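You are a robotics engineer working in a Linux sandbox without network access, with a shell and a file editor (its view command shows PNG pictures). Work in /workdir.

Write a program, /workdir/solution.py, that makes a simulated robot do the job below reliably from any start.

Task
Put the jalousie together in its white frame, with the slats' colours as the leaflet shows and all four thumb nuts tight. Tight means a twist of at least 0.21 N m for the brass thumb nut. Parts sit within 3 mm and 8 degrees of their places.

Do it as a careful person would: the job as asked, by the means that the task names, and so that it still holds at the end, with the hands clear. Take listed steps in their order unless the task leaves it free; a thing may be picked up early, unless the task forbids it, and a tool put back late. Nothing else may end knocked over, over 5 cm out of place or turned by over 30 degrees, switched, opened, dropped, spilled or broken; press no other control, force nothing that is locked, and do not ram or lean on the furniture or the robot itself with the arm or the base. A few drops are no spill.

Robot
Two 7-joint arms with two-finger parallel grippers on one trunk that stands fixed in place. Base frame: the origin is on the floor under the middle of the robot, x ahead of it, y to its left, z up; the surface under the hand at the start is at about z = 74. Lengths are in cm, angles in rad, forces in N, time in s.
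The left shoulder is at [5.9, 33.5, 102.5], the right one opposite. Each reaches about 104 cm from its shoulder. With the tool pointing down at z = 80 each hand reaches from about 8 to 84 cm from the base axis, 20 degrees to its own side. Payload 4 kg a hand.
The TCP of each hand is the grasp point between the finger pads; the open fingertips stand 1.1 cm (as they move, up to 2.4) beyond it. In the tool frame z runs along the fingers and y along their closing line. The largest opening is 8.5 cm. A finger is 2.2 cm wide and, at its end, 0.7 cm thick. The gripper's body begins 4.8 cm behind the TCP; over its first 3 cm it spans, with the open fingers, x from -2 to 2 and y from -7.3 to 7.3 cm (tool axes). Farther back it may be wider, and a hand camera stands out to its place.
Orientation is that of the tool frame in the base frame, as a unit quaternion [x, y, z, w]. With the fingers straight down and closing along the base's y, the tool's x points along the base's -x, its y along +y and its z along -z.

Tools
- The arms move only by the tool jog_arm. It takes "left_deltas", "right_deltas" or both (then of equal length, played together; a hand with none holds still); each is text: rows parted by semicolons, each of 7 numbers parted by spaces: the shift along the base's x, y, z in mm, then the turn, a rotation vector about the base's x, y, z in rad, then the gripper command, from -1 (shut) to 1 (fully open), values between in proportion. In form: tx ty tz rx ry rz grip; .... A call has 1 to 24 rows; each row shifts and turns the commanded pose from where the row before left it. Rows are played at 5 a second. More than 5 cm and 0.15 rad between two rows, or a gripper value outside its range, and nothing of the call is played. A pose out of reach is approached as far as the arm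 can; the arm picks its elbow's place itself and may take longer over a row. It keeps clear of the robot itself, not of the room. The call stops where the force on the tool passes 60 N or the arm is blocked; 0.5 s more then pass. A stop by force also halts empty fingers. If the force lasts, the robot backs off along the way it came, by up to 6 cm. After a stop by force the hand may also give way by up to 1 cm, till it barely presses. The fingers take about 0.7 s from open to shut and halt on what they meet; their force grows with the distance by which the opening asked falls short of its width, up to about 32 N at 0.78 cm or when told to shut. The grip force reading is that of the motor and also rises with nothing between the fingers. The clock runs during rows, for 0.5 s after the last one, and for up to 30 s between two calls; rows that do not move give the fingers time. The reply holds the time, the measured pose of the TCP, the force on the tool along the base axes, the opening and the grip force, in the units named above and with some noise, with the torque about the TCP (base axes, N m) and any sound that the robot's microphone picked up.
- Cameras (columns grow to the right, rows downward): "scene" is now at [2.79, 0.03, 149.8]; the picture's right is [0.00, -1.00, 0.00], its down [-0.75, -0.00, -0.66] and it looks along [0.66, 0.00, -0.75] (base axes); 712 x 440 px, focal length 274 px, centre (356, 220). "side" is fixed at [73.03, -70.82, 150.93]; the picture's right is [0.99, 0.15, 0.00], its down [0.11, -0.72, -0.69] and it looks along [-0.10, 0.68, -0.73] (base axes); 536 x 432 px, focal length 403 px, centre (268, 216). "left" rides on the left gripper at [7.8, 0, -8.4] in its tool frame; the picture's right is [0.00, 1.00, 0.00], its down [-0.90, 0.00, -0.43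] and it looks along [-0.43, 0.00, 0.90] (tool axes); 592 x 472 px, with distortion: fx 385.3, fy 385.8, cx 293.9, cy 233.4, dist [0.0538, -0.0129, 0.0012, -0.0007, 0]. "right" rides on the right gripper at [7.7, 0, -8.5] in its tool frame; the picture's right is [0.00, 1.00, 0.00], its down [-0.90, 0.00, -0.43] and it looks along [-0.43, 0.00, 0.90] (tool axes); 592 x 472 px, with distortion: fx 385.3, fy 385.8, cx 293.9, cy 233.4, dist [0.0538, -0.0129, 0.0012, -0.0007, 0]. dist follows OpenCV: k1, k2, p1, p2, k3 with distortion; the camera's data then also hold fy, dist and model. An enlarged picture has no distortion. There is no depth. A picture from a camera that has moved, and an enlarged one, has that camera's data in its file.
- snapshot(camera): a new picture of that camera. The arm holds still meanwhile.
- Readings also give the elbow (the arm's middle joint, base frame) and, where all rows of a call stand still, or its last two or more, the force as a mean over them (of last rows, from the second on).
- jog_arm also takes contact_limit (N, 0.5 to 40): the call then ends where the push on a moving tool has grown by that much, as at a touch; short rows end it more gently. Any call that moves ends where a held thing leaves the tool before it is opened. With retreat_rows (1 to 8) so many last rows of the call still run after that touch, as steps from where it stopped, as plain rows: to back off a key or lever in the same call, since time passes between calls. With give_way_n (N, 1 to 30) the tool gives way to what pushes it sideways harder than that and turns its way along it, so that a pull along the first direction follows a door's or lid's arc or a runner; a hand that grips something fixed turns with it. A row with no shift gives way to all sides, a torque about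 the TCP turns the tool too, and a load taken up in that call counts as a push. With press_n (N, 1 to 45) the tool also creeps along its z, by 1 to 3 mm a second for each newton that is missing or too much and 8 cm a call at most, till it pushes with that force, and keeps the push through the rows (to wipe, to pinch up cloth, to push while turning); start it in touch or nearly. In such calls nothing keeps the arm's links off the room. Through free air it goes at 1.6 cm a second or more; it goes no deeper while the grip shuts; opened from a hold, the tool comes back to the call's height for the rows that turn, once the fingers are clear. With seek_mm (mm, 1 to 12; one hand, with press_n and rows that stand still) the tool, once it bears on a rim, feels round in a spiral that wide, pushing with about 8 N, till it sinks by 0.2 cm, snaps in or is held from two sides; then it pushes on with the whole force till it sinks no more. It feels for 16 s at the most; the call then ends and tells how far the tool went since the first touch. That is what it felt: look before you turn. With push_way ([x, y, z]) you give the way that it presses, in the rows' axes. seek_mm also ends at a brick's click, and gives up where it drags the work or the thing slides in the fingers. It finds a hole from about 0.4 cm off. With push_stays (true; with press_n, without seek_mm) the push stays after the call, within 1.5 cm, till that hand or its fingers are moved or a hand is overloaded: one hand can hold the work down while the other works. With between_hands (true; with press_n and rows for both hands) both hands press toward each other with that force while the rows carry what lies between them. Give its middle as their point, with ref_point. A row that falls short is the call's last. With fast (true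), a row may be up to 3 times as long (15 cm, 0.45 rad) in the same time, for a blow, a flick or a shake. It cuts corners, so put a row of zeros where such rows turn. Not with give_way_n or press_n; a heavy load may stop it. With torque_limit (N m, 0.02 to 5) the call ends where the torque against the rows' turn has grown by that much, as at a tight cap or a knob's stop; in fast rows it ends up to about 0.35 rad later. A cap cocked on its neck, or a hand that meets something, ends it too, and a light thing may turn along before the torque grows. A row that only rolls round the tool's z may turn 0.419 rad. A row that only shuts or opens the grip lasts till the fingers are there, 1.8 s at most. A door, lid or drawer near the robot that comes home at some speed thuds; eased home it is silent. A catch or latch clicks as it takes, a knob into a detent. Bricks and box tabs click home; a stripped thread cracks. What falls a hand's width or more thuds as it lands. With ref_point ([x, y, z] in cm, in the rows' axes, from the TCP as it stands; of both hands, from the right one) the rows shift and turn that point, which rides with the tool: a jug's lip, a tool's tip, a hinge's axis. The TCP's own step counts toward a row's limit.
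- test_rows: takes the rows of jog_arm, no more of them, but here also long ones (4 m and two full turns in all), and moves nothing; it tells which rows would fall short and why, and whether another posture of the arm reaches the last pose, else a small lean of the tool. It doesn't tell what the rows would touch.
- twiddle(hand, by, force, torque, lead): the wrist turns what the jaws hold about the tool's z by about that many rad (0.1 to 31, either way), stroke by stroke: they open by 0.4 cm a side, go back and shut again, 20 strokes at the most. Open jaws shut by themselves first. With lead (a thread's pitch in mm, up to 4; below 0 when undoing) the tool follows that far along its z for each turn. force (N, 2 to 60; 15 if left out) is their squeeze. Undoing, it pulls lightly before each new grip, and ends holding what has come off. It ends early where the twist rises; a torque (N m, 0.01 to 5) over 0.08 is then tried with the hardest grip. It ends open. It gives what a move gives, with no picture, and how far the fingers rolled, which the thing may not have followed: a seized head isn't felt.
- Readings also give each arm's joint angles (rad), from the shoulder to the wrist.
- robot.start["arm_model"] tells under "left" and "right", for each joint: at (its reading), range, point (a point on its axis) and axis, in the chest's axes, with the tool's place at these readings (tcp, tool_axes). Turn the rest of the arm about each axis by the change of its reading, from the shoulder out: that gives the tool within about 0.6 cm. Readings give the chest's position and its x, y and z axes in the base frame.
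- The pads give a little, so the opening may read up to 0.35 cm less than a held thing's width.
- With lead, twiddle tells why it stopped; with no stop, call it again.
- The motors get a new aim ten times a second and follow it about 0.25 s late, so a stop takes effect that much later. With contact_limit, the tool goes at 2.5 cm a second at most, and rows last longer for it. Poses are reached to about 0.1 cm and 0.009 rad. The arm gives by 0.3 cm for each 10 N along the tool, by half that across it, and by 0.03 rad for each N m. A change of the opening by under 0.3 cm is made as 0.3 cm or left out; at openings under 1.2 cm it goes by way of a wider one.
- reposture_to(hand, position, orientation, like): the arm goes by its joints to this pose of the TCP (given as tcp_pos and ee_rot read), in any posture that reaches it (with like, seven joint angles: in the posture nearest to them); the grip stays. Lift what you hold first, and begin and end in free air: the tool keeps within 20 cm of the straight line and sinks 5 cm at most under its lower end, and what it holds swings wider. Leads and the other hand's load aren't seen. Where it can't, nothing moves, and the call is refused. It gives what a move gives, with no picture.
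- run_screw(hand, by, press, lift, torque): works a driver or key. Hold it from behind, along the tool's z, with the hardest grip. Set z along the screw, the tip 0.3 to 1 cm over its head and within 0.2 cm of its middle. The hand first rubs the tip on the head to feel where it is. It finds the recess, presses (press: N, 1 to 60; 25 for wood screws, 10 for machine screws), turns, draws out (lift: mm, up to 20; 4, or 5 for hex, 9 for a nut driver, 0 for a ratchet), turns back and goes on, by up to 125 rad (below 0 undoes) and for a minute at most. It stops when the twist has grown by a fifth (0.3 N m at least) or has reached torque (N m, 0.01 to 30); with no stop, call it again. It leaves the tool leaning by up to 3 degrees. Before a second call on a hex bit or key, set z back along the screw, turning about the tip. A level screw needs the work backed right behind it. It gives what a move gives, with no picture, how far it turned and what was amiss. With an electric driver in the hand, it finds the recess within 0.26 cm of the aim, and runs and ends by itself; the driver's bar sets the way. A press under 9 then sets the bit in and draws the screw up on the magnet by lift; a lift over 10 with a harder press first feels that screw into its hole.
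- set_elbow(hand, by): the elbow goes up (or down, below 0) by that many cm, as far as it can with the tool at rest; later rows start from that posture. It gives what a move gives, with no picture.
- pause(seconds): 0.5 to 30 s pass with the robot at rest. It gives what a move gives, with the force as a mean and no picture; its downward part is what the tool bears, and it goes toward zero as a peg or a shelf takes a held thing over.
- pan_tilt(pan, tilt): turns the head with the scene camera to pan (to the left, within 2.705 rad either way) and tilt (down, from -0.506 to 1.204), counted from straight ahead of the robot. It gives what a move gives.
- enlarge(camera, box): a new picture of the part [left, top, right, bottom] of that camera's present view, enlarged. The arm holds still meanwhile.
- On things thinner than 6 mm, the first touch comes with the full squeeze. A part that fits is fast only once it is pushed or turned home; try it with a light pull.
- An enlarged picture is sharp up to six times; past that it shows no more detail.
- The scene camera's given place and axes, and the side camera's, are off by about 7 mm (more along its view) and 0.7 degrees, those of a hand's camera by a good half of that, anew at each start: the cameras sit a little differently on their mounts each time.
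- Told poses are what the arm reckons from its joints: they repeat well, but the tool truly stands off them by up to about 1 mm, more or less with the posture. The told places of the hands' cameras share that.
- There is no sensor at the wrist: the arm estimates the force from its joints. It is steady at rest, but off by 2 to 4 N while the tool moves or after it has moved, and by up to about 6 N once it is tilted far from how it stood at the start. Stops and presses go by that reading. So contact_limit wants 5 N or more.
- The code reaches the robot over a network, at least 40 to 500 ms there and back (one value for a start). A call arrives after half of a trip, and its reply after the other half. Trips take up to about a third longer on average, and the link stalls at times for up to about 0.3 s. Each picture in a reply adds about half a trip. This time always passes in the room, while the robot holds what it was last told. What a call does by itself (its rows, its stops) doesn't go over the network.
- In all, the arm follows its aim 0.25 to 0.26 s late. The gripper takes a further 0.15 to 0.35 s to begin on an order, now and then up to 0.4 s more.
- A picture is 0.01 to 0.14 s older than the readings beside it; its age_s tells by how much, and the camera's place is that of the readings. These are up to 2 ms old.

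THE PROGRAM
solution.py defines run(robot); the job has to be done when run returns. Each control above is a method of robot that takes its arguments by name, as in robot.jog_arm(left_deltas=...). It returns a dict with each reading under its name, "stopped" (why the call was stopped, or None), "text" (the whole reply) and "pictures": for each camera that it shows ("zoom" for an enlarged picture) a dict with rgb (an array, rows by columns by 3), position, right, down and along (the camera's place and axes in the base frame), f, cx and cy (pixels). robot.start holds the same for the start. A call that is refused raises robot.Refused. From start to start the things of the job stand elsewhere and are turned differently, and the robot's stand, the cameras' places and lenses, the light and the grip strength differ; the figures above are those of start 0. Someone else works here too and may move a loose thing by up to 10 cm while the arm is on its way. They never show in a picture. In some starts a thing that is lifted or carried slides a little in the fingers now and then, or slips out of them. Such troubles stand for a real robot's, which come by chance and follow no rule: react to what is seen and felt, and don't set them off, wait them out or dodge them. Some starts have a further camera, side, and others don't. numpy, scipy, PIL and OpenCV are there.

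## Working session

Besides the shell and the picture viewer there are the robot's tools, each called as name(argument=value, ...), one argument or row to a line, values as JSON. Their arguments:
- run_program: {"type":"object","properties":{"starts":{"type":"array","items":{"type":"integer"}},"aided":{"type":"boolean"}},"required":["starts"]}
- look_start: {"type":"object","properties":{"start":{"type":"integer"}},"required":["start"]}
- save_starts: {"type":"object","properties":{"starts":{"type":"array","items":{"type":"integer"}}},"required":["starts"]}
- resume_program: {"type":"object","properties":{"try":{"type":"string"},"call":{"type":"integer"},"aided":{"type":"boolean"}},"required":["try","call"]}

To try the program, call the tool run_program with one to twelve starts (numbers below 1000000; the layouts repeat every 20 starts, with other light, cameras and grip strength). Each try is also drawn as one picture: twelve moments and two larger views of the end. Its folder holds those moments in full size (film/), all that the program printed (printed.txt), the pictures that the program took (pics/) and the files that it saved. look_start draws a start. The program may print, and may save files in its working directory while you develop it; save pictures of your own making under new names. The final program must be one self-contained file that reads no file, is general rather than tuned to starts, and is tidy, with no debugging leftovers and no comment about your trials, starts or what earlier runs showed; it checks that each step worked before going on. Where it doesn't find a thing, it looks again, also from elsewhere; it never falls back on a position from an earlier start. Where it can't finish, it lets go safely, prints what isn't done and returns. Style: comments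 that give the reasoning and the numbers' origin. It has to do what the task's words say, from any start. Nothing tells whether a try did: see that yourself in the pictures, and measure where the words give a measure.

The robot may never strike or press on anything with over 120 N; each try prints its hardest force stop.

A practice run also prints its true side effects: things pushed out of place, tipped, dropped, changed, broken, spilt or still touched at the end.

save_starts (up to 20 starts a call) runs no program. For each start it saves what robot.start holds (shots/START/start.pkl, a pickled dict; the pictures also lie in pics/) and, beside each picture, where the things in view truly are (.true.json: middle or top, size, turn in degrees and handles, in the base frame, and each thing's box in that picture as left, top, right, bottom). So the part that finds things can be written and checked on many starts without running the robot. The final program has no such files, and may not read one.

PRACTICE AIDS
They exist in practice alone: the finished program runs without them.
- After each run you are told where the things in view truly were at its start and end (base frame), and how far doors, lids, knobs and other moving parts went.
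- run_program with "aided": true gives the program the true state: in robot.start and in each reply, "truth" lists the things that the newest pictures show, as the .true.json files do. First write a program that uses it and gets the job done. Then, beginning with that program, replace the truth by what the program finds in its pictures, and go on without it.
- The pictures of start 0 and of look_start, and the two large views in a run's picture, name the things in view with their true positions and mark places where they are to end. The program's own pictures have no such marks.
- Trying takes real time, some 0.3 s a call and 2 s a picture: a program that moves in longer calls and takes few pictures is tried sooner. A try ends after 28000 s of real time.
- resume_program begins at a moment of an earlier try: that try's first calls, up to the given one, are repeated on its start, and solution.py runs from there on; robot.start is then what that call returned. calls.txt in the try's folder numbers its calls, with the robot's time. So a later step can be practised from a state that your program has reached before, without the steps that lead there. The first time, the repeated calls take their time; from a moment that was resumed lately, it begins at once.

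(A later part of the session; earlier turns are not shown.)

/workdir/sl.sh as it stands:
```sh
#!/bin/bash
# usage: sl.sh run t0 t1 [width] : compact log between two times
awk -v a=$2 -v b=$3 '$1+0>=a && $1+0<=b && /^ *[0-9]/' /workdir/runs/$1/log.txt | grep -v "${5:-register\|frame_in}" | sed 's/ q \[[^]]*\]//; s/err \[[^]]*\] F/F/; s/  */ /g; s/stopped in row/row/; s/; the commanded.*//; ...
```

View /workdir/runs/017_start39/film.png

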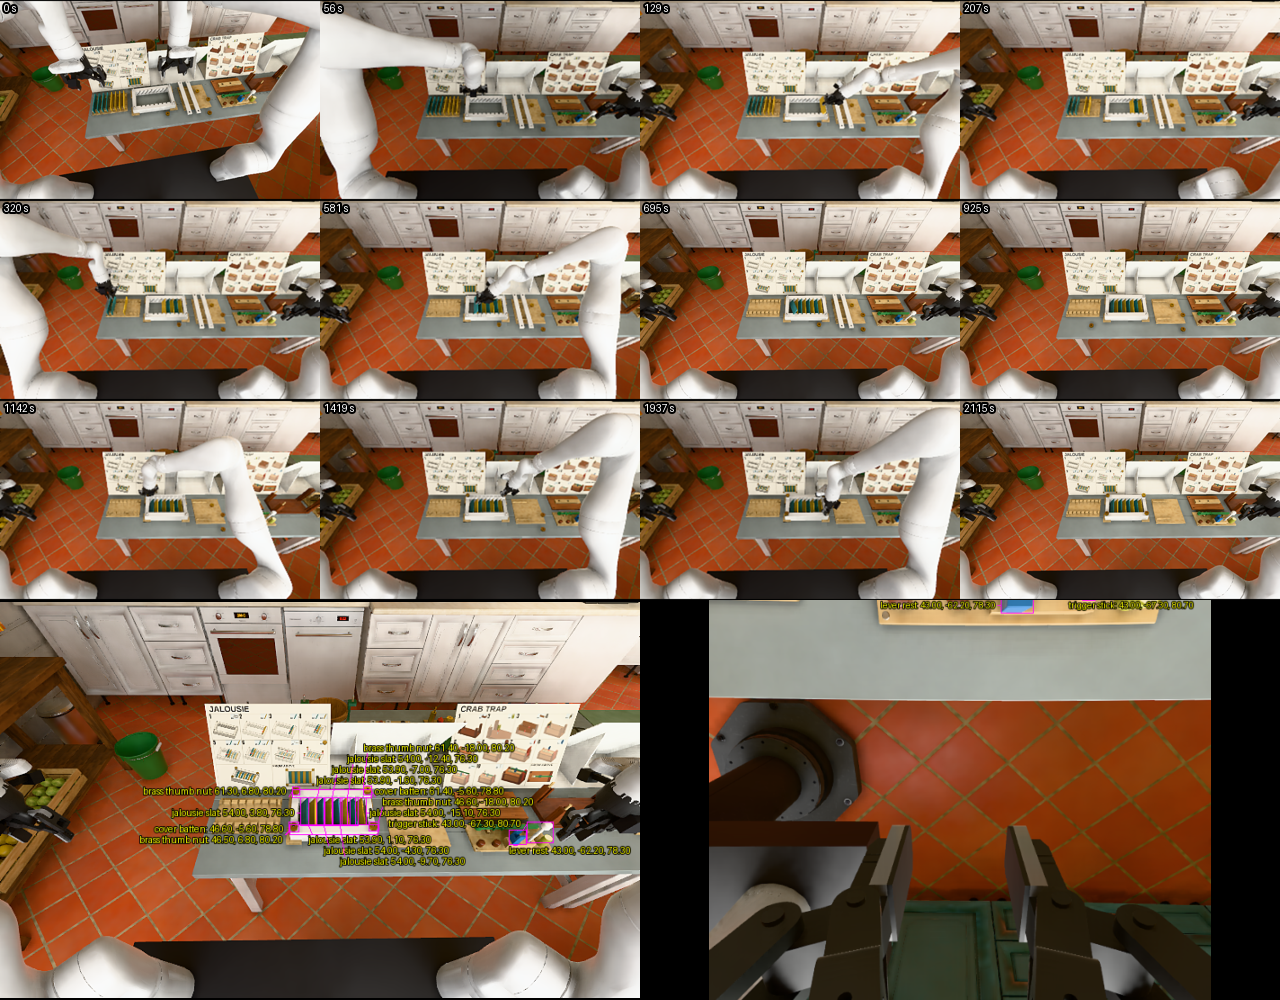

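```bash
cd /workdir && ./sl.sh 017_start20 92 300 200; echo; ./sl.sh 017_start20 364 592 200 | tail -42
```

```text
 92.2 detect slat [75.33 21.28 76.7 ][-0.6 -0.1 0.1] (39, [18, 19], [0.78, 1.0]) 0.6s TRUE [75.5, 21.4, 76.8] yaw -90.0 tilt 0 err [-0.17 -0.12 -0.1 ]
 92.2 detect slat [75.36 23.99 76.69][-0.3 0. 0. ] (40, [18, 19], [0.77, 1.0]) 0.5s TRUE [75.5, 24.1, 76.8] yaw -90.0 tilt 0 err [-0.14 -0.11 -0.11]
 92.2 detect slat [75.32 18.59 76.71][-0.6 0.2 -0.2] (41, [18, 19], [0.97, 1.0]) 0.6s TRUE [75.5, 18.8, 76.8] yaw -90.0 tilt 0 err [-0.18 -0.21 -0.09]
 92.2 detect slat [75.44 26.71 76.7 ][-0.2 0.1 -0.2] (42, [18, 19], [0.81, 0.75]) 0.6s TRUE [75.5, 26.9, 76.8] yaw -90.0 tilt 0 err [-0.06 -0.19 -0.1 ]
 92.2 detect slat [75.45 29.43 76.75][-0.4 0.2 -0.1] (43, [18, 19], [0.85, 0.99]) 0.6s TRUE [75.5, 29.6, 76.8] yaw -90.0 tilt 0 err [-0.05 -0.17 -0.05]
 92.2 detect slat [75.41 37.54 76.8 ][0.3 0.1 0.1] (44, [18, 19], [0.65, 0.92]) 0.6s TRUE [75.5, 37.7, 76.8] yaw -90.0 tilt 0 err [-0.09 -0.16 -0. ]
 92.2 detect slat [75.43 32.14 76.72][0.5 0.1 -0. ] (45, [18, 19], [0.68, 0.94]) 0.6s TRUE [75.5, 32.2, 76.8] yaw -90.0 tilt 0 err [-0.07 -0.06 -0.08]
 92.2 detect slat [75.45 34.84 76.75][-0.1 0.3 -0.2] (46, [18, 19], [0.84, 0.85]) 0.6s TRUE [75.5, 35.0, 76.8] yaw -90.0 tilt 0 err [-0.05 -0.16 -0.05]
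 92.2 STEP 1 slat 1 call 43
 92.2 plan slat [75.3 18.6 76.7] 0.0s None
 92.2 plan slat [75.3 18.6 76.7] 0.1s left cost 2.8 w 0.6 grip [-0.32 0. 3.18][-0. -15. 0.] skew 0 goal [57.84 -8.56 76.01][-0. -0. -90.]
 100.0 detect slat [75.39 18.63 76.7 ][-0.6 0.1 -0.1] (47, [20], [0.97, 1.0]) 0.3s TRUE [75.5, 18.8, 76.8] yaw -90.0 tilt 0 err [-0.11 -0.17 -0.1 ]
 107.4 feel left short -0.01 F [1.3 -1.7 0.4] 
 108.7 held left gap 0.59 37.9 TRUE [75.5, 18.7, 76.8] yaw -90.0 tilt 0 err [-0.11 -0.08 -0.1 ]
 111.1 feel left short 0.01 F [-0.6 -0.7 -2.8] TRUE [75.6, 18.8, 79.8] yaw -90.0 tilt 0 err [-0.15 -0.08 -0.09]
 121.9 STOP row 9 (left hand): touch
 121.9 feel left short 0.04 F [0.7 -0.6 1.8] TRUE [57.9, -8.6, 76.0] yaw -180.0 tilt 0 err [-0.04 0.01 -0.1 ]
 125.8 plan slat [57.9 -8.6 76. ] 0.0s right cost 1.8 w 0.6 grip [-0.32 0. 3.18][-0. -15. 0.] skew 0 goal [73.83 -11.66 78.7 ][35. 0. -0.]
 135.9 detect slat [57.73 -8.73 76.01][0. -0.1 90. ] (48, [21], [0.97, 1.0]) 0.4s TRUE [57.9, -8.6, 76.0] yaw -180.0 tilt 0 err [-0.17 -0.13 0.01]
 143.5 feel right short -0.03 F [-0.4 0.4 -0.9] 
 145.0 held right gap 0.59 38.4 TRUE [57.8, -8.6, 76.0] yaw 180.0 tilt 1 err [-0.03 -0.13 0.01]
 146.5 feel right short 0.02 F [-0.4 -0.2 -1.4] TRUE [57.8, -8.6, 77.2] yaw 179.0 tilt 1 err [-0.07 -0.16 0.04]
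 149.2 STOP row 5 (right hand): the held thing left the tool
 149.2 TROUBLE a slat slipped out of the right hand
 155.7 frame [73.85 -0.58 78.29][-0. 0. -0.1] (49, [22], [0.97, 1.0])
 155.7 blobs slat 24 [[54.0, -11.0, 76.0], [73.0, -33.0, 77.0], [58.0, 5.0, 76.0]]
 163.3 detect slat [55.79 -10.57 74.38][87.1 0.3 65. ] (50, [25, 26], [0.89, 1.0]) 4.8s TRUE [56.0, -10.5, 74.3] yaw 8.0 tilt 90 err [-0.21 -0.07 0.08]
 163.3 plan slat [55.8 -10.6 74.4] 0.0s None
 163.3 plan slat [55.8 -10.6 74.4] 0.1s None
 163.3 plan slat [55.8 -10.6 74.4] 0.2s right cost 4.9 w 4.0 grip [0. -2.17 0. ][90. 0. 0.] skew 0 goal [58.86 19.43 80.01][-45. 0. -0.1]
 172.8 detect slat [55.79 -10.59 74.32][-92.7 -0.1 65. ] (51, [27], [0.89, 1.0]) 0.5s TRUE [56.0, -10.5, 74.3] yaw 8.0 tilt 90 err [-0.21 -0.09 0.02]
 180.5 feel right short 0.07 F [-1.2 -0.9 0.3] 
 182.7 TROUBLE the jaws missed the slat
 183.8 STOP row 3 (right hand): the held thing left the tool
 183.8 NOT ARRIVED right [55.58 -10.5 79.1 ][177.3 0.1 65.1] [55.6 -10.5 80.51][177.3 0.2 65. ] [0.1 0.91 -0.61 1.49 0.66 0.92 0.2 ] 'time_s: 183.8\nleft_tcp_pos: [32.01, 57.98, 99.99]\nleft_ee_rot: [
 190.6 frame [73.85 -0.58 78.29][0. 0. -0.1] (52, [28], [0.97, 1.0])
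 190.6 blobs slat 30 [[56.0, -11.0, 76.0], [58.0, 5.0, 76.0]]
 198.0 detect slat [57.29 -11.22 74.37][87.3 0.2 65.2] (53, [31, 32], [0.9, 1.0]) 4.9s TRUE [57.5, -11.1, 74.3] yaw 48.0 tilt 90 err [-0.21 -0.12 0.07]
 198.0 plan slat [57.3 -11.2 74.4] 0.0s None
 198.0 plan slat [57.3 -11.2 74.4] 0.1s None
 198.0 plan slat [57.3 -11.2 74.4] 0.2s right cost 4.9 w 4.0 grip [0. -2.17 0. ][90. 0. 0.] skew 0 goal [56.86 15.43 80.01][-45. 0. -0.1]
 207.6 detect slat [57.3 -11.16 74.3 ][-92.6 -0.1 65.2] (54, [33], [0.91, 1.0]) 0.3s TRUE [57.5, -11.1, 74.3] yaw 48.0 tilt 90 err [-0.2 -0.06 0. ]
 215.1 feel right short -0.02 F [0. -0.3 -0.8] 
 217.0 TROUBLE the jaws missed the slat
 218.2 STOP row 3 (right hand): the held thing left the tool
 218.2 NOT ARRIVED right [57.17 -11.08 78.57][177.3 -0.4 65.3] [57.1 -11.01 80.43][177.5 -0.3 65.2] [0.1 0.93 -0.59 1.46 0.64 0.92 0.25] 'time_s: 218.2\nleft_tcp_pos: [32.01, 57.98, 99.99]\nleft_ee_ro
 224.6 frame [73.85 -0.58 78.29][0. 0. -0.1] (55, [34], [0.97, 1.0])
 224.6 blobs slat 36 [[57.0, -12.0, 76.0], [58.0, 5.0, 76.0], [73.0, -33.0, 77.0]]
 232.2 detect slat [58.71 -11.77 74.31][87.4 0.1 65. ] (56, [37, 38], [0.91, 1.0]) 5.9s TRUE [58.9, -11.7, 74.3] yaw 75.0 tilt 90 err [-0.19 -0.07 0.01]
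 232.2 plan slat [58.7 -11.8 74.3] 0.0s None
 232.2 plan slat [58.7 -11.8 74.3] 0.1s None
 232.2 plan slat [58.7 -11.8 74.3] 0.3s right cost 5.1 w 4.0 grip [0. -2.17 0. ][90. 0. 0.] skew 0 goal [56.86 15.43 80.01][-45. 0. -0.1]
 242.9 detect slat [58.76 -11.76 74.27][-92.5 -0. 65. ] (57, [39], [0.95, 1.0]) 0.3s TRUE [58.9, -11.7, 74.3] yaw 75.0 tilt 90 err [-0.14 -0.06 -0.03]
 250.4 feel right short 0.01 F [-0.9 0.1 0.6] 
 252.5 TROUBLE the jaws missed the slat
 253.7 STOP row 3 (right hand): the held thing left the tool
 253.7 NOT ARRIVED right [58.62 -11.74 78.65][177.7 0.1 65.2] [58.54 -11.61 80.42][177.5 0.2 65. ] [0.1 0.95 -0.56 1.4 0.61 0.95 0.31] 'time_s: 253.7\nleft_tcp_pos: [32.01, 57.98, 99.99]\nleft_ee_rot:
 260.2 frame [73.85 -0.58 78.29][0. 0. -0.] (58, [40], [0.97, 1.0])
 260.2 blobs slat 42 [[58.0, -12.0, 76.0], [74.0, -33.0, 77.0], [58.0, 5.0, 76.0]]
 268.5 detect slat [60.19 -12.41 74.42][86.4 0. 65.5] (59, [43, 44], [0.86, 1.0]) 4.7s TRUE [60.4, -12.3, 74.3] yaw 157.0 tilt 90 err [-0.21 -0.11 0.12]
 268.5 plan slat [60.2 -12.4 74.4] 0.0s None
 268.5 plan slat [60.2 -12.4 74.4] 0.1s None
 268.5 plan slat [60.2 -12.4 74.4] 0.2s right cost 5.5 w 4.0 grip [0. -2.17 0. ][90. 0. 0.] skew 0 goal [56.86 15.43 80.01][-45. 0. -0.]
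 277.9 detect slat [60.19 -12.37 74.36][-93.5 -0.3 65.6] (60, [45], [0.86, 1.0]) 0.4s TRUE [60.4, -12.3, 74.3] yaw 157.0 tilt 90 err [-0.21 -0.07 0.06]
 286.3 feel right short -0.04 F [-0.4 0.6 -0.7] 
 288.8 NOT ARRIVED right [59.37 -11.87 76.94][177.3 -0.2 66.3] [60.1 -12.43 76.41][176.3 -0.4 65.5] [0.11 0.97 -0.53 1.39 0.6 0.91 0.34] 'time_s: 288.8\nleft_tcp_pos: [31.96, 57.99, 100.02]\nleft_ee_r
 288.8 TROUBLE the jaws missed the slat
 289.9 STOP row 3 (right hand): the held thing left the tool
 289.9 NOT ARRIVED right [59.88 -12.3 79.02][176.5 -0.3 65.7] [59.19 -11.8 80.94][177.3 -0.2 66.3] [0.1 0.94 -0.55 1.38 0.61 0.94 0.33] 'time_s: 289.9\nleft_tcp_pos: [32.0, 57.98, 100.01]\nleft_ee_rot
 296.4 frame [73.85 -0.58 78.29][-0. 0. -0.] (61, [46], [0.97, 1.0])
 296.4 STEP 2 slat 2 call 147
 296.4 plan slat [75.5 29.4 76.8] 0.0s None
 296.4 plan slat [75.5 29.4 76.8] 0.1s left cost 2.5 w 0.6 grip [-0.32 0. 3.18][-0. -15. 0.] skew 0 goal [55.86 15.43 76.01][-0. -0. -90.]

 423.7 detect slat [61.21 -12.67 74.28][-93.1 -0. 77.3] (74, [63], [0.96, 1.0]) 0.3s TRUE [61.4, -12.6, 74.3] yaw -124.0 tilt 90 err [-0.19 -0.07 -0.02]
 431.1 feel right short 0.02 F [-1.2 -0.1 0.4] 
 432.9 STOP row 1 (right hand): the held thing left the tool
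 432.9 NOT ARRIVED right [60.33 -16.97 77. ][176.8 -0.1 77.6] [60.06 -17.08 76.46][177.2 -0.1 77.3] [-0.01 0.97 -0.58 1.44 0.66 0.89 0.58] 'time_s: 432.9\nleft_tcp_pos: [32.0, 57.99, 100.01]\nleft_ee_
 432.9 TROUBLE the jaws missed the slat
 440.7 frame [73.85 -0.58 78.29][-0. 0. -0.] (75, [64], [0.97, 1.0])
 440.7 blobs slat 66 [[60.0, -13.0, 76.0], [74.0, -32.0, 77.0], [58.0, 5.0, 76.0]]
 448.4 detect slat [61.62 -12.54 74.28][88.7 0.4 87.7] (76, [67, 68], [0.88, 1.0]) 7.7s TRUE [61.8, -12.5, 74.3] yaw -48.0 tilt 90 err [-0.18 -0.04 -0.02]
 448.4 plan slat [61.6 -12.5 74.3] 0.0s None
 448.4 plan slat [61.6 -12.5 74.3] 0.1s None
 448.4 plan slat [61.6 -12.5 74.3] 0.6s right cost 6.4 w 4.0 grip [-4.5 -2.17 0. ][90. 0. 0.] skew 0 goal [58.86 19.42 80.01][-45. 0. -0.]
 461.9 detect slat [61.63 -12.54 74.26][-91.2 0.2 87.7] (77, [69], [1.0, 1.0]) 0.5s TRUE [61.8, -12.5, 74.3] yaw -48.0 tilt 90 err [-0.17 -0.04 -0.04]
 469.5 feel right short 0.05 F [-0.5 0.2 0.3] 
 471.2 TROUBLE the jaws missed the slat
 479.4 frame [73.85 -0.58 78.29][-0. 0. -0.] (78, [70], [0.97, 1.0])
 479.4 blobs slat 72 [[61.0, -12.0, 76.0], [74.0, -33.0, 77.0], [58.0, 5.0, 76.0]]
 486.9 detect slat [61.74 -12.44 74.28][90. 0.4 90. ] (79, [73, 74], [0.9, 1.0]) 5.6s TRUE [61.9, -12.4, 74.3] yaw -104.0 tilt 90 err [-0.16 -0.04 -0.02]
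 486.9 plan slat [61.7 -12.4 74.3] 0.0s None
 486.9 plan slat [61.7 -12.4 74.3] 0.1s None
 486.9 plan slat [61.7 -12.4 74.3] 0.3s right cost 6.5 w 4.0 grip [-4.5 -2.02 0. ][90. 0. 0.] skew 0 goal [58.86 19.42 80.01][-45. 0. -0.]
 497.9 detect slat [61.71 -12.43 74.27][-90. 0.3 90. ] (80, [75], [0.98, 1.0]) 0.3s TRUE [61.9, -12.4, 74.3] yaw -104.0 tilt 90 err [-0.19 -0.03 -0.03]
 505.4 feel right short 0.04 F [-0.1 0.6 -0.4] 
 507.2 held right gap 4.0 40.1 TRUE [61.8, -12.4, 74.3] yaw 179.0 tilt 90 err [-0.06 -0.03 -0.03]
 509.3 feel right short 0.03 F [0.1 -0.2 -0.9] TRUE [61.8, -12.3, 77.2] yaw -179.0 tilt 89 err [-0.04 -0.03 -0.05]
 515.0 gauge [-0.06 0.02 -0.04 0.14 0.68 -0.01] (83, [76, 77], [0.88, 0.99]) TRUE [58.7, 19.3, 80.1] yaw 90.0 tilt 45 err [-0.11 0.08 -0.09]
 515.0 plan slat [58.6 19.4 80. ] 0.1s left cost 3.3 w 0.6 grip [0. 0. 3.08][-0. 0. 0.] skew 0 goal [55.85 -8.57 76.01][-0. -0. -90.]
 519.6 detect slat [58.56 19.2 80. ][-45. 0.5 -0.8] (84, [78], [0.97, 1.0]) 0.2s TRUE [58.7, 19.3, 80.1] yaw 90.0 tilt 45 err [-0.14 -0.1 -0.1 ]
 527.2 feel left short 0.02 F [-0.6 0. 0.2] 
 528.5 held left gap 0.59 38.7 TRUE [58.7, 19.3, 80.1] yaw 90.0 tilt 45 err [-0.14 -0.13 -0.06]
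 547.4 feel left short 0.07 F [1.3 -0.1 0.4] TRUE [55.8, -8.7, 76.0] yaw 0.0 tilt 0 err [-0.04 0.07 -0.06]
 551.3 plan slat [55.8 -8.6 76. ] 0.0s right cost 0.7 w 0.6 grip [-0.32 0. 3.18][-0. -15. 0.] skew 0 goal [73.85 -6.27 78.7 ][35. 0. -0.]
 563.1 detect slat [55.62 -8.88 76.01][0. -0.1 89.9] (85, [79], [0.97, 1.0]) 0.2s TRUE [55.8, -8.7, 76.0] yaw 0.0 tilt 0 err [-0.18 -0.18 0.01]
 570.5 feel right short -0.11 F [-1. 0.6 -0.3] 
 572.0 held right gap 0.59 38.5 TRUE [55.6, -8.7, 76.0] yaw 0.0 tilt 1 err [-0.01 -0.18 0.01]
 573.5 feel right short -0.05 F [0.3 0.2 -1.8] TRUE [55.6, -8.6, 77.3] yaw 0.0 tilt 0 err [-0.06 -0.21 0.03]
 579.0 gauge [0.01 -0.03 -0.05 -0.62 -0.69 -0.54] (88, [80, 81], [0.87, 1.0]) TRUE [74.1, -8.2, 81.5] yaw -90.0 tilt 34 err [-0.18 -0.09 -0.06]
 587.3 feel right short 0.00 F [-0.8 -0.8 -1.1] TRUE [74.0, -6.2, 78.7] yaw -90.0 tilt 35 err [-0.24 -0.01 -0.02]
 591.5 best_of slat [73.85 -4.62 76.26][35.1 0.2 0. ] (91, [82, 83], [0.92, 1.0]) 0.2s TRUE [73.9, -4.6, 76.3] yaw -90.0 tilt 35 err [-0.05 -0.02 -0.04]
 591.5 seat off 0.08
 591.5 STEP 4 slat 4 call 297
 591.5 plan slat [75.4 32.1 76.7] 0.0s None
 591.5 plan slat [75.4 32.1 76.7] 0.1s left cost 2.6 w 0.6 grip [-0.32 0. 3.18][-0. -15. 0.] skew 0 goal [55.86 15.43 76.01][-0. -0. -90.]
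```

```bash
cd /workdir && ./sl.sh 017_start20 1119.4 1449 190 | cut -c1-190; echo; ./sl.sh 017_start20 1690 1700 190;  ./sl.sh 017_start20 2010 2030 190; ./sl.sh 017_start20 2380 2420 190
```

```text
1119.4 best_of batten [66.45 -0.52 78.91][0.2 0.2 90.3] (181, [137, 138], [0.87, 1.0]) 0.3s TRUE [66.6, -0.4, 78.8] yaw 90.0 tilt 0 err [-0.15 -0.12 0.11]
1119.4 seat off 0.13
1119.4 STEP 11 the far left nut call 569
1126.4 frame [73.84 -0.56 78.29][-0. 0. 0.1] (182, [139], [0.94, 0.99])
1126.4 blobs nut 140 [[74.0, -33.0, 76.0], [73.0, -42.0, 75.0], [83.0, -52.0, 75.0], [76.0, -51.0, 75.0], [68.0, -40.0, 75.0], [84.0, -47.0, 75.0]]
1126.4 detect nut [74.26 -32.89 75.96][-0.3 -0. 14.7] (183, [140], [0.96, 1.0]) 1.4s TRUE [74.7, -32.9, 75.7] yaw 105.0 tilt 0 err [-0.44 0.01 0.26]
1126.4 detect nut None (184, [140], [0.96, 1.0]) 1.1s 
1126.4 detect nut [72.69 -41.69 74.54][0.5 0.4 -178.3] (185, [140], [0.9, 1.0]) 1.3s TRUE [72.5, -41.4, 74.9] yaw -28.0 tilt 0 err [0.19 -0.29 -0.36]
1126.4 detect nut None (186, [140], [0.95, 1.0]) 1.2s 
1126.4 detect nut None (187, [140], [0.58, 1.0]) 1.0s 
1126.4 detect nut None (188, [140], [0.45, 1.0]) 0.9s 
1126.4 detect nut [66.74 -39.64 75.22][26.3 47.8 -43.1] (189, [140], [0.98, 1.0]) 1.0s TRUE [67.0, -39.7, 75.2] yaw 26.0 tilt 49 err [-0.26 0.06 0.02]
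1126.4 detect nut None (190, [140], [0.11, 0.0]) 1.2s 
1126.4 detect nut None (191, [140], [0.46, 1.0]) 1.1s 
1126.4 blobs nut 141 [[59.0, 5.0, 75.0]]
1126.4 detect nut [58.88 4.85 74.61][-0.7 1. 141.5] (192, [141], [0.94, 1.0]) 1.1s TRUE [58.8, 4.9, 74.9] yaw 52.0 tilt 0 err [0.08 -0.05 -0.29]
1146.6 detect nut [58.7 4.86 74.89][1.3 4.3 -39. ] (193, [142, 143], [0.97, 0.98]) 2.3s TRUE [58.8, 4.9, 74.9] yaw 52.0 tilt 0 err [-0.1 -0.04 -0.01]
1146.6 plan nut [58.7 4.9 74.9] 0.2s left cost 5.6 w 2.5 grip [-0.55 -0.32 2.09][-0. -20. 30.] skew 0 goal [81.23 11.85 80.91][-0. 0. -14.9]
1153.5 detect nut [58.59 5.02 74.88][-3. 3.3 -98.2] (194, [144], [0.98, 0.95]) 0.3s TRUE [58.8, 4.9, 74.9] yaw 52.0 tilt 0 err [-0.21 0.12 -0.02]
1161.0 feel left short 0.02 F [1. -1. -0.8] 
1162.3 held left gap 2.53 39.7 TRUE [58.7, 4.8, 74.9] yaw 53.0 tilt 0 err [-0.16 0.19 -0.02]
1163.9 feel left short -0.05 F [0.8 -1.3 -3.2] TRUE [58.7, 4.8, 76.2] yaw 52.0 tilt 0 err [-0.09 0.19 -0.02]
1170.2 gauge [0.15 -0.02 0.01 2.32 -3.12 0.09] (196, [145], [0.97, 0.99]) TRUE [81.5, 11.9, 83.3] yaw 135.0 tilt 5 err [-0.09 -0.2 0.04]
1177.2 feel left short 0.15 F [1.3 -3.9 0.4] TRUE [81.3, 12.0, 80.9] yaw 135.0 tilt 0 err [-0.09 -0.16 0.06]
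1377.9 STOP row 7 (left hand): the held thing left the tool
1377.9 stroke 19 False T [0.43 0.13 0.03] F [0.6 -1.7 -2.4] gap 2.29 0.0 TRUE [81.5, 11.8, 80.2] yaw 113.0 tilt 0 err [
1377.9 NOT ARRIVED left [80.69 12.02 83.57][178.7 -16.5 -36.7] [80.55 12.01 82.32][178.5 -16.3 -4.7] [0.14 1.19 -0.33 0.57 0.18 1.14 0.36] 'time_s: 1377.9\nleft_tcp_pos: [80.69, 12.02, 83.57
1377.9 TROUBLE the wrist can't turn the nut
1385.4 frame [73.84 -0.62 78.29][-0. 0. -0.4] (197, [146], [0.93, 0.99])
1385.4 frame [73.84 -0.62 78.29][-0. 0. -0.4] (198, [148], [0.93, 1.0])
1385.4 blobs nut 149 [[75.0, -33.0, 76.0], [84.0, -53.0, 75.0], [73.0, -42.0, 75.0], [76.0, -51.0, 75.0], [68.0, -40.0, 75.0], [84.0, -47.0, 75.0]]
1385.4 detect nut [74.02 -32.79 76.19][0.5 -0. 134.4] (199, [149], [0.99, 1.0]) 0.8s TRUE [74.7, -32.9, 75.7] yaw 105.0 tilt 0 err [-0.68 0.11 0.49]
1385.4 detect nut None (200, [149], [0.96, 1.0]) 0.7s 
1385.4 detect nut None (201, [149], [0.57, 1.0]) 0.8s 
1385.4 detect nut [72.9 -41.82 74.32][0.5 0.5 -178.4] (202, [149], [0.89, 1.0]) 0.7s TRUE [72.5, -41.4, 74.9] yaw -28.0 tilt 0 err [0.4 -0.42 -0.58]
1385.4 detect nut None (203, [149], [0.94, 1.0]) 0.7s 
1385.4 detect nut None (204, [149], [0.25, 1.0]) 0.8s 
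1385.4 detect nut [67.47 -40.08 74.38][26.3 47.8 -43.4] (205, [149], [0.97, 1.0]) 0.8s TRUE [67.0, -39.7, 75.2] yaw 26.0 tilt 49 err [0.47 -0.38 -0.82]
1385.4 detect nut None (206, [149], [0.44, 1.0]) 0.8s 
1385.4 detect nut None (207, [149], [0.47, 1.0]) 0.8s 
1385.4 blobs nut 150 [[80.0, 12.0, 81.0]]
1385.4 detect nut [80.7 11.63 80.72][-0.1 1.1 22.6] (208, [150], [0.9, 1.0]) 0.9s TRUE [81.5, 11.8, 80.2] yaw 113.0 tilt 0 err [-0.8 -0.17 0.52]
1402.3 detect nut [81.35 11.67 80.08][-0.2 0.3 22.2] (209, [151, 152], [0.98, 1.0]) 1.8s TRUE [81.5, 11.8, 80.2] yaw 113.0 tilt 0 err [-0.15 -0.13 -0.12]
1402.3 plan nut [81.3 11.7 80.1] 0.0s left cost 7.5 w 2.5 grip [-0.8 -0.46 1.95][-0. -30. 30.] skew 0 goal [81.35 11.67 80.08][-0.4 0. -37.8]
1406.6 detect nut [81.36 11.68 80.08][-0.2 -0.2 -37.6] (210, [153], [1.0, 1.0]) 0.3s TRUE [81.5, 11.8, 80.2] yaw 113.0 tilt 0 err [-0.14 -0.12 -0.12]
1414.2 feel left short -0.04 F [0.9 -0.2 -3.4] 
1415.9 held left gap 2.53 39.4 TRUE [81.5, 11.8, 80.2] yaw 113.0 tilt 0 err [-0.12 -0.03 -0.12]
1422.5 stroke 20 True T [0.56 0. 0.56] F [2.3 -5.2 -0.4] gap 2.84 24.6 TRUE [81.4, 11.8, 80.2] yaw 111.0 tilt 0 err [
1423.5 stroke 1 True T [0.33 -0.06 0.45] F [-0.7 -3.5 -0.4] gap 2.88 26.8 TRUE [81.4, 11.8, 80.2] yaw 111.0 tilt 0 err [
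1424.4 stroke 1 True T [0.28 -0.13 0.46] F [-2.5 -3.1 0. ] gap 2.88 27.1 TRUE [81.4, 11.8, 80.2] yaw 111.0 tilt 0 err [
1425.3 stroke 1 True T [0.23 0.06 0.22] F [-1.2 -3.3 0.4] gap 2.88 27.1 TRUE [81.4, 11.8, 80.2] yaw 111.0 tilt 0 err [
1426.3 stroke 1 True T [0.22 -0.06 0.04] F [-0.6 -2.6 -0.5] gap 2.84 25.1 TRUE [81.4, 11.8, 80.2] yaw 111.0 tilt 0 err [
1427.2 stroke 1 True T [0.08 0.16 -0.08] F [-1.7 -1.4 -0.9] gap 2.75 21.4 TRUE [81.4, 11.8, 80.2] yaw 111.0 tilt 0 err [
1428.2 stroke 1 True T [0.05 0.22 -0.01] F [-2.4 -1. -1.3] gap 2.64 17.7 TRUE [81.4, 11.8, 80.2] yaw 111.0 tilt 0 err [
1433.6 stroke 2 True T [0.09 0. 0.75] F [1.6 -1.7 -2.8] gap 2.53 38.5 TRUE [81.5, 11.9, 80.2] yaw 110.0 tilt 0 err [
1434.5 stroke 1 True T [0.27 -0.22 0.77] F [0.8 -2. -3.6] gap 2.53 38.7 TRUE [81.5, 11.9, 80.2] yaw 108.0 tilt 0 err [
1435.5 stroke 1 True T [0.23 -0.33 0.89] F [0. -2.4 -4. ] gap 2.55 39.7 TRUE [81.5, 11.9, 80.2] yaw 106.0 tilt 0 err [
1436.5 stroke 1 True T [0.09 0.01 0.92] F [1.7 -2.5 -4.8] gap 2.6 40.5 TRUE [81.5, 11.9, 80.2] yaw 105.0 tilt 0 err [
1437.8 still T [0.4 -0.21 0.44] F [0.1 -2.7 -4.8] gap 2.6
1440.2 still T [0.14 0.07 0. ] F [1. -1.6 -2.9] gap 3.67
1448.2 best_of nut [81.33 11.71 80.18][-0.2 -0. 14. ] (212, [154], [0.91, 1.0]) 0.1s TRUE [81.5, 11.9, 80.2] yaw 105.0 tilt 0 err [-0.17 -0.19 -0.02]
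1448.2 STEP 12 the far right nut call 669
1448.2 frame [73.84 -0.55 78.29][-0. 0. -0.4] (213, [155], [0.93, 1.0])
1448.2 blobs nut 156 [[74.0, -33.0, 76.0], [84.0, -52.0, 75.0], [72.0, -42.0, 75.0], [75.0, -51.0, 75.0], [68.0, -40.0, 75.0], [84.0, -47.0, 75.0]]
1448.2 detect nut [73.93 -32.74 76.28][0.2 -0.1 134.6] (214, [156], [0.95, 1.0]) 1.1s TRUE [74.7, -32.9, 75.7] yaw 105.0 tilt 0 err [-0.77 0.16 0.58]
1448.2 detect nut None (215, [156], [1.0, 1.0]) 0.8s 
1448.2 detect nut None (216, [156], [0.63, 1.0]) 0.9s 
1448.2 detect nut [72.43 -41.54 74.81][-0. -0.4 1.4] (217, [156], [0.93, 1.0]) 0.8s TRUE [72.5, -41.4, 74.9] yaw -28.0 tilt 0 err [-0.07 -0.14 -0.09]
1448.2 detect nut None (218, [156], [0.96, 1.0]) 0.9s 
1448.2 detect nut None (219, [156], [0.2, 1.0]) 0.9s 
1448.2 detect nut [66.08 -39.23 75.94][27.4 48.5 -42.2] (220, [156], [0.88, 1.0]) 0.9s TRUE [67.0, -39.7, 75.2] yaw 26.0 tilt 49 err [-0.92 0.47 0.74]

1697.3 STOP row 19 (right hand): the held thing left the tool
1697.3 stroke 19 False T [0.21 -0.18 0.13] F [-2.1 -1.9 1.4] gap 2.05 0.4 TRUE [81.5, -12.8, 80.2] yaw 85.0 tilt 0 err [
1697.3 NOT ARRIVED right [79.79 -12.93 83.16][179.7 -30. 3.8] [80.22 -13.17 81.95][179.6 -29.9 4.2] [0.43 0.97 0.23 1.16 -0.1 0.52 -0.2 ] 'time_s: 1697.3\nleft_tcp_pos: [31.97, 58.06, 99.96]
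1697.3 TROUBLE the wrist can't turn the nut
2025.6 STOP row 5 (right hand): the held thing left the tool
2025.6 stroke 19 False T [0.49 -0.1 0.13] F [-2. -2.1 2.5] gap 2.09 0.5 TRUE [66.7, 12.0, 80.2] yaw 158.0 tilt 0 err [
2025.6 NOT ARRIVED right [65.26 11.94 83.33][179. -31.9 2. ] [65.76 11.56 81.99][178.8 -31.6 20.7] [1.13 1.07 0.73 1.14 -0.36 0.68 -0.58] 'time_s: 2025.6\nleft_tcp_pos: [31.96, 58.07, 99.96]
2025.6 TROUBLE the wrist can't turn the nut
2387.4 stroke 26 True T [0.37 0.19 0.06] F [0.5 -0.5 0.2] gap 2.84 24.0 TRUE [66.5, -12.9, 80.2] yaw -173.0 tilt 0 err
2388.3 stroke 1 True T [0.27 0.05 0.3 ] F [1.1 -0.6 0.5] gap 2.88 26.3 TRUE [66.5, -12.9, 80.2] yaw -173.0 tilt 0 err
2389.3 stroke 1 True T [0.11 0. 0.16] F [3.1 1.1 0.4] gap 2.88 26.8 TRUE [66.5, -12.9, 80.2] yaw -173.0 tilt 0 err
2390.2 stroke 1 True T [0.05 -0.19 0.29] F [0.3 1.4 0.4] gap 2.88 26.3 TRUE [66.5, -12.9, 80.2] yaw -173.0 tilt 0 err
2391.1 stroke 1 True T [0.16 0.03 -0.02] F [1.5 -0.1 0.9] gap 2.84 25.1 TRUE [66.5, -12.9, 80.2] yaw -173.0 tilt 0 err
2392.0 stroke 1 True T [0.12 0.1 0.02] F [1. -0.4 0.3] gap 2.75 21.8 TRUE [66.5, -12.9, 80.2] yaw -173.0 tilt 0 err
2393.0 stroke 1 True T [0.23 -0.05 0.02] F [0.7 2.1 -0.1] gap 2.64 17.9 TRUE [66.5, -12.9, 80.2] yaw -173.0 tilt 0 err
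2396.0 stroke 2 True T [0.02 0.02 0.39] F [0.5 3.5 -0.2] gap 2.53 38.8 TRUE [66.5, -12.9, 80.2] yaw -174.0 tilt 0 err
2396.9 stroke 1 True T [0.07 -0.09 0.6 ] F [1.2 2.7 -0.7] gap 2.53 39.1 TRUE [66.5, -12.9, 80.2] yaw -176.0 tilt 0 err
2397.9 stroke 1 True T [0.13 0.1 0.81] F [3. 3.3 -0.6] gap 2.55 39.3 TRUE [66.5, -12.9, 80.2] yaw -178.0 tilt 0 err
2398.8 stroke 1 True T [0.18 -0.02 0.83] F [1.3 4. 0.3] gap 2.55 39.0 TRUE [66.5, -12.9, 80.2] yaw -180.0 tilt 0 err
2399.7 stroke 1 True T [0.46 -0.35 0.62] F [0.4 3.6 -0.5] gap 2.55 39.7 TRUE [66.5, -12.9, 80.2] yaw 178.0 tilt 0 err 
2400.7 stroke 1 True T [-0.13 0.19 0.69] F [1.4 2.9 1.1] gap 2.6 39.6 TRUE [66.5, -12.9, 80.2] yaw 177.0 tilt 0 err 
2402.0 still T [-0.11 0.2 0.36] F [0.9 3.2 1.7] gap 2.6
2404.6 still T [0.04 0.01 0. ] F [1.1 0.3 0.8] gap 3.72
2406.4 NOT ARRIVED right [66.23 -13.09 86.87][-179.4 1. -8. ] [66.31 -13.14 86.08][-179.6 1.2 -7.6] [0.29 0.94 -0.05 0.94 0.02 1.27 -0.47] 'time_s: 2406.4\nleft_tcp_pos: [32.03, 57.97, 100.0
2411.9 best_of nut [66.35 -12.86 80.19][-0.1 -0.1 26.6] (274, [200], [0.9, 1.0]) 0.1s TRUE [66.5, -12.9, 80.2] yaw 177.0 tilt 0 err [-0.15 0.04 -0.01]
2411.9 END call 994
```

```bash
cd /workdir && ls runs/017_start20 | tr '\n' ' '; sed -n 600,612p runs/017_start20/calls.txt | cut -c1-260; grep -n "NOT ARR" runs/017_start32/log.txt | cut -c1-200; ./sl.sh 017_start32 900 2100 170 | grep -v "detect\|blobs\|still\|stroke [12] True\| frame "
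```

```text
calls.txt end.pkl film film.png fits.pkl log.txt pics printed.txt s00.pkl s01.pkl s02.pkl s03.pkl s04.pkl s05.pkl s06.pkl s07.pkl s08.pkl s09.pkl s10.pkl s11.pkl s12.pkl s13.pkl s14.pkl solution.py 600 988.7 s jog_arm
601 991.0 s jog_arm
602 992.4 s jog_arm
603 993.9 s jog_arm
604 995.3 s test_rows
605 996.6 s jog_arm
606 998.4 s jog_arm
607 998.7 s test_rows
608 1003.8 s jog_arm
609 1004.8 s reposture_to
610 1005.0 s enlarge
611 1005.5 s snapshot
612 1005.8 s enlarge
250: 944.5   NOT ARRIVED right [80.24  1.9  82.75][-180.   -40.1   -1.1] [80.15  1.93 82.  ][-179.9  -40.4   -0.7] [ 0.8   1.13  0.56  1.   -0.15  0.49 -0.59] 'time_s: 944.5\nleft_tcp_pos: [31.98, 58.
313:1076.2   NOT ARRIVED right [ 80.37 -23.5   84.11][178.7 -31.8  30.8] [ 80.41 -23.53  84.62][178.5 -32.1  30.6] [-0.13  0.96 -0.34  1.22  0.04  0.49  0.51] 'time_s: 1076.2\nleft_tcp_pos: [32.02, 58
368:1410.9   NOT ARRIVED right [ 79.27 -23.12  86.62][-179.8  -19.5    3.6] [ 79.22 -23.1   85.83][-179.7  -19.5    4.1] [-0.07  1.02 -0.56  0.97  0.63  0.95 -0.4 ] 'time_s: 1410.9\nleft_tcp_pos: [32.
402:1686.4   NOT ARRIVED right [66.02  1.15 86.95][-179.    -9.6   22.2] [65.75  1.49 85.98][-179.    -9.6   22.4] [ 0.48  0.95 -0.1   0.94  0.1   1.09 -0.18] 'time_s: 1686.4\nleft_tcp_pos: [32.01, 58
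448:1971.9   NOT ARRIVED right [ 65.8  -22.85  83.55][-179.7  -20.5   -9.3] [ 65.84 -22.36  82.26][179.9 -20.  -34.7] [ 0.5   0.74  0.44  1.63 -0.35  0.5  -0.1 ] 'time_s: 1971.9\nleft_tcp_pos: [32.01,
 942.9 stroke 19 True T [0.03 0.55 0.17] F [-3. -2.6 4.5] gap 2.69 19.4 TRUE [81.5, 1.9, 80.2] yaw -154.0 tilt 0 err [
 944.5 STOP row 1 (right hand): the held thing left the tool
 944.5 stroke 1 False T [-0.07 0.07 0.45] F [0.9 -0.6 2.4] gap 2.88 28.3 TRUE [81.5, 1.9, 80.2] yaw -154.0 tilt 0 err [
 944.5 NOT ARRIVED right [80.24 1.9 82.75][-180. -40.1 -1.1] [80.15 1.93 82. ][-179.9 -40.4 -0.7] [0.8 1.13 0.56 1. -0.15 0.49 -0.59] 'time_s: 944.5\nleft_tcp_pos: [31.98
 944.5 TROUBLE the wrist can't turn the nut
 970.2 plan nut [81.5 1.9 80.2] 0.1s left cost 10.1 w 2.5 grip [-0.8 -0.46 1.95][-0. -30. 30.] skew 0 goal [81.47 1.89 80.21][0.4 -0.8 -4.1]
 981.5 feel left short -0.00 F [-0.2 -0.9 1.8] 
 982.9 held left gap 2.52 42.0 TRUE [81.5, 1.9, 80.2] yaw -154.0 tilt 0 err [0.02 0. 0.01]
 989.1 stroke 20 True T [0.02 -0.01 0.18] F [2. 0.9 2.3] gap 2.81 21.0 TRUE [81.5, 1.8, 80.2] yaw -158.0 tilt 0 err [
1016.0 best_of nut [81.46 1.96 80.29][-0. 0.1 45. ] (168, [94], [0.89, 1.0]) 0.1s TRUE [81.5, 1.8, 80.2] yaw -166.0 tilt 0 err [-0.04 0.16 0.09]
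1016.0 STEP 12 the far right nut call 476
1029.8 plan nut [77.3 -52.2 75. ] 0.1s right cost 4.8 w 2.5 grip [-0.8 -0.46 1.95][-0. -30. 30.] skew 0 goal [81.4 -22.85 81.01][-0. 0. -0.2]
1042.0 feel right short -0.03 F [0.3 0.1 2.6] 
1043.5 held right gap 2.57 41.7 TRUE [77.6, -52.2, 74.9] yaw -161.0 tilt 1 err [-0.18 0.08 0.05]
1044.9 feel right short 0.00 F [1. 1.3 0.8] TRUE [77.6, -52.2, 76.0] yaw -161.0 tilt 2 err [-0.19 0.17 0.09]
1048.7 gauge [0.03 0.14 -0.18 0.58 2.57 -0.16] (179, [100], [0.92, 1.0]) TRUE [81.6, -22.6, 83.5] yaw -89.0 tilt 11 err [-0.17 0.03 -0.18]
1054.7 STOP row 7 (right hand): touch
1054.7 feel right short 0.55 F [0.5 1.5 2.8] TRUE [81.5, -22.8, 81.6] yaw -88.0 tilt 12 err [-0.13 -0.04 -0.14]
1061.3 STOP row 8 (right hand): touch
1061.3 feel right short 0.58 F [2.4 -0.3 1.8] TRUE [81.7, -22.7, 81.7] yaw -88.0 tilt 12 err [-0.15 -0.07 -0.22]
1067.7 STOP row 7 (right hand): touch
1067.7 feel right short 0.56 F [1.2 0.8 2.4] TRUE [81.5, -22.8, 81.6] yaw -88.0 tilt 12 err [-0.18 -0.03 -0.14]
1068.9 gauge [-0.01 0.01 0.02 -0.41 -0.34 0.14] (181, [101], [0.94, 1.0]) TRUE [81.6, -22.7, 82.6] yaw -88.0 tilt 12 err [-0.21 -0.01 -0.09]
1075.0 feel right short 0.55 F [0.3 0.7 6.8] TRUE [81.5, -23.0, 81.6] yaw -88.0 tilt 13 err [-0.1 0.06 -0.13]
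1076.2 NOT ARRIVED right [80.37 -23.5 84.11][178.7 -31.8 30.8] [80.41 -23.53 84.62][178.5 -32.1 30.6] [-0.13 0.96 -0.34 1.22 0.04 0.49 0.51] 'time_s: 1076.2\nleft_tcp_pos
1076.2 TROUBLE the right arm stopped short (None)
1077.7 feel right short 0.02 F [1.7 0.8 -0.8] TRUE [81.4, -22.9, 83.3] yaw -88.0 tilt 12 err [-0.22 0.01 -0.13]
1084.9 feel right short 0.02 F [1.8 -0.6 1.3] TRUE [59.2, -6.2, 75.1] yaw -28.0 tilt 12 err [-0.1 -0.11 -0.21]
1112.8 plan nut [59.2 -5.9 74.9] 0.1s right cost 5.5 w 2.5 grip [-0.55 -0.32 2.09][-0. -20. 30.] skew 0 goal [81.36 -22.92 81.01][-0. 0. 14.6]
1131.9 feel right short -0.05 F [1.2 -0.6 2.8] 
1133.3 held right gap 2.52 41.8 TRUE [59.3, -5.7, 74.9] yaw -29.0 tilt 0 err [-0.09 -0.03 0.06]
1134.8 feel right short -0.04 F [0.3 1.7 -1.1] TRUE [59.2, -5.8, 76.1] yaw -30.0 tilt 0 err [-0.04 0.02 0.14]
1140.0 gauge [0.01 0.17 0.12 0.01 -0.15 0.02] (195, [110], [1.0, 0.95]) TRUE [81.4, -22.9, 83.3] yaw 44.0 tilt 0 err [0.06 0.14 0.21]
1145.5 STOP row 6 (right hand): touch
1145.5 feel right short 0.80 F [2.2 0.9 1.8] TRUE [81.4, -23.1, 81.5] yaw 45.0 tilt 0 err [0.03 0.1 0.2 ]
1151.6 STOP row 6 (right hand): touch
1151.6 feel right short 0.79 F [1.6 0.1 2.2] TRUE [81.5, -23.0, 81.5] yaw 45.0 tilt 0 err [-0.02 0.11 0.19]
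1157.8 feel right short 0.24 F [1.8 3.1 4.2] TRUE [81.3, -22.9, 80.9] yaw 45.0 tilt 0 err [-0.01 0.09 0.24]
1365.3 stroke 19 True T [-0.5 0.17 0.21] F [1.9 -0.2 -0.8] gap 2.83 22.4 TRUE [81.3, -23.0, 80.2] yaw 23.0 tilt 0 err [
1372.2 stroke 11 True T [-0.27 0.06 -0.14] F [2.6 1.4 2.1] gap 2.83 19.0 TRUE [81.3, -22.9, 80.2] yaw 22.0 tilt 0 err [
1392.3 stroke 20 True T [-0.22 0.39 0.25] F [2.7 -0.8 0.1] gap 2.88 24.0 TRUE [81.3, -22.9, 80.2] yaw 12.0 tilt 0 err [
1397.1 stroke 11 True T [-0.25 0.09 0.24] F [1.8 0.4 0.5] gap 2.88 21.2 TRUE [81.3, -22.9, 80.2] yaw 12.0 tilt 0 err [
1410.9 NOT ARRIVED right [79.27 -23.12 86.62][-179.8 -19.5 3.6] [79.22 -23.1 85.83][-179.7 -19.5 4.1] [-0.07 1.02 -0.56 0.97 0.63 0.95 -0.4 ] 'time_s: 1410.9\nleft_tcp_po
1419.6 best_of nut [81.37 -22.88 80.28][0. -0.1 41.1] (197, [111], [0.97, 1.0]) 0.1s TRUE [81.3, -22.9, 80.2] yaw 11.0 tilt 0 err [0.07 0.02 0.08]
1419.6 STEP 13 the near left nut call 632
1432.6 plan nut [58.8 -47.7 75. ] 0.1s right cost 3.3 w 2.5 grip [-0.28 -0.16 2.18][-0. -10. 30.] skew 0 goal [66.73 1.98 81.01][-0. 0. 29.6]
1445.8 feel right short -0.05 F [0.1 1.9 2.9] 
1447.2 held right gap 2.52 41.7 TRUE [58.8, -47.7, 74.9] yaw -12.0 tilt 0 err [-0.05 -0.04 0.09]
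1448.6 feel right short 0.00 F [1.8 0.2 -1.2] TRUE [58.7, -47.6, 76.1] yaw -12.0 tilt 0 err [0.02 -0.01 0.07]
1454.3 gauge [0.04 0.18 0.1 -0.31 -0.71 -0.05] (206, [117], [0.96, 0.96]) TRUE [66.8, 1.9, 83.4] yaw 60.0 tilt 1 err [0.01 0.19 0.18]
1460.3 feel right short 0.32 F [0.7 -0.3 5.1] TRUE [66.7, 1.9, 80.9] yaw 60.0 tilt 0 err [0.02 0.16 0.25]
1665.7 stroke 19 True T [-0.13 0.13 0.56] F [-2.5 3.4 1.6] gap 2.83 22.7 TRUE [66.7, 2.0, 80.2] yaw 38.0 tilt 0 err [-0
1672.1 stroke 11 True T [0.23 0.43 -0.03] F [-1.1 0.7 0.4] gap 2.83 18.9 TRUE [66.7, 1.9, 80.2] yaw 38.0 tilt 0 err [-0
1686.4 NOT ARRIVED right [66.02 1.15 86.95][-179. -9.6 22.2] [65.75 1.49 85.98][-179. -9.6 22.4] [0.48 0.95 -0.1 0.94 0.1 1.09 -0.18] 'time_s: 1686.4\nleft_tcp_pos: [32.0
1692.3 best_of nut [66.72 2.02 80.27][0. -0.2 -2.1] (208, [118], [0.8, 1.0]) 0.2s TRUE [66.7, 1.9, 80.2] yaw 28.0 tilt 0 err [0.02 0.12 0.07]
1692.3 STEP 14 the near right nut call 711
1701.4 plan nut [68.7 -50.9 74.9] 0.1s right cost 3.3 w 2.5 grip [-0. 0. 2.2][-0. 0. 30.] skew 0 goal [66.58 -22.8 81.01][-0. 0. 44.7]
1716.3 feel right short -0.03 F [1.2 0.6 3.2] 
1717.8 TROUBLE the jaws missed the nut
1734.6 plan nut [76.3 -51.6 75. ] 0.1s right cost 4.9 w 2.5 grip [-0.8 -0.46 1.95][-0. -30. 30.] skew 0 goal [66.6 -22.83 81.01][-0. -0. 14.8]
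1747.2 feel right short -0.03 F [2.1 -0.2 2. ] 
1748.7 held right gap 2.52 41.8 TRUE [76.4, -51.6, 74.9] yaw -102.0 tilt 3 err [-0.08 -0.03 0.06]
1750.1 feel right short 0.00 F [2.7 1. 1.4] TRUE [76.4, -51.7, 76.2] yaw -102.0 tilt 3 err [-0.1 -0.03 -0. ]
1754.0 gauge [-0. 0.14 -0.04 4.34 -2.44 0.01] (221, [131], [0.82, 1.0]) TRUE [66.7, -22.8, 83.3] yaw -75.0 tilt 11 err [-0.12 0.09 -0.02]
1760.1 STOP row 7 (right hand): touch
1760.1 feel right short 0.58 F [2. 0.9 0.5] TRUE [66.8, -22.8, 81.6] yaw -75.0 tilt 6 err [-0.11 0.05 -0.09]
1766.5 STOP row 6 (right hand): touch
1766.5 feel right short 0.57 F [1.9 -0.3 3.1] TRUE [66.8, -22.8, 81.6] yaw -76.0 tilt 6 err [-0.05 0.1 -0.1 ]
1772.9 STOP row 7 (right hand): touch
1772.9 feel right short 0.60 F [2.2 1.1 4. ] TRUE [66.6, -22.7, 81.5] yaw -76.0 tilt 6 err [-0.03 0.03 0.03]
1773.9 gauge [-0.02 0.02 0.07 0.68 -0.34 -0.18] (223, [132], [0.85, 0.95]) TRUE [66.6, -22.7, 82.5] yaw -75.0 tilt 6 err [-0.12 0.06 0.01]
1779.9 STOP row 7 (right hand): touch
1779.9 feel right short 0.61 F [0.4 3.4 3.1] TRUE [66.6, -22.9, 81.5] yaw -75.0 tilt 5 err [-0.03 0.03 0.07]
1786.0 STOP row 6 (right hand): touch
1786.0 feel right short 0.62 F [2.6 -1.4 3.4] TRUE [66.8, -22.9, 81.5] yaw -75.0 tilt 5 err [-0.14 0.03 0.08]
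1792.2 STOP row 7 (right hand): touch
1792.2 feel right short 0.63 F [0.1 0.7 1.8] TRUE [66.8, -22.6, 81.6] yaw -75.0 tilt 6 err [-0.1 0.07 -0.01]
1793.2 gauge [0.11 0.04 0.22 1.9 -4.37 -0.16] (225, [133], [1.0, 0.95]) TRUE [66.6, -22.6, 82.5] yaw -75.0 tilt 5 err [0.07 0.11 0.23]
1799.5 STOP row 8 (right hand): touch
1799.5 feel right short 0.25 F [2.7 -0.2 3.4] TRUE [66.5, -22.9, 80.9] yaw -75.0 tilt 0 err [0.03 0.14 0.29]
1971.9 STOP row 7 (right hand): the held thing left the tool
1971.9 stroke 10 False T [-0.16 0.1 0.18] F [0.4 0.2 0.4] gap 2.11 0.1 TRUE [66.6, -22.9, 80.2] yaw -96.0 tilt 0 err 
1971.9 NOT ARRIVED right [65.8 -22.85 83.55][-179.7 -20.5 -9.3] [65.84 -22.36 82.26][179.9 -20. -34.7] [0.5 0.74 0.44 1.63 -0.35 0.5 -0.1 ] 'time_s: 1971.9\nleft_tcp_pos:
1971.9 TROUBLE the wrist can't turn the nut
1989.5 plan nut [66.6 -22.8 80.2] 0.1s right cost 1.5 w 2.5 grip [-0. 0. 2.2][-0. 0. 30.] skew 0 goal [66.6 -22.78 80.2 ][-0.1 -0.9 54.8]
2003.2 feel right short 0.04 F [-0.1 1.4 3. ] 
2004.4 held right gap 2.52 41.9 TRUE [66.6, -22.9, 80.2] yaw -96.0 tilt 0 err [0.01 0.13 0.02]
2007.7 stroke 11 True T [-0.03 -0.28 0.21] F [0.3 -2.3 1.7] gap 2.81 21.5 TRUE [66.5, -22.8, 80.2] yaw -98.0 tilt 0 err 
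2034.8 best_of nut [66.69 -22.85 80.2 ][-0.3 -0.1 43.1] (233, [141], [0.95, 1.0]) 0.1s TRUE [66.5, -22.8, 80.2] yaw -107.0 tilt 0 err [0.19 -0.05 0. ]
2034.8 END call 869
```

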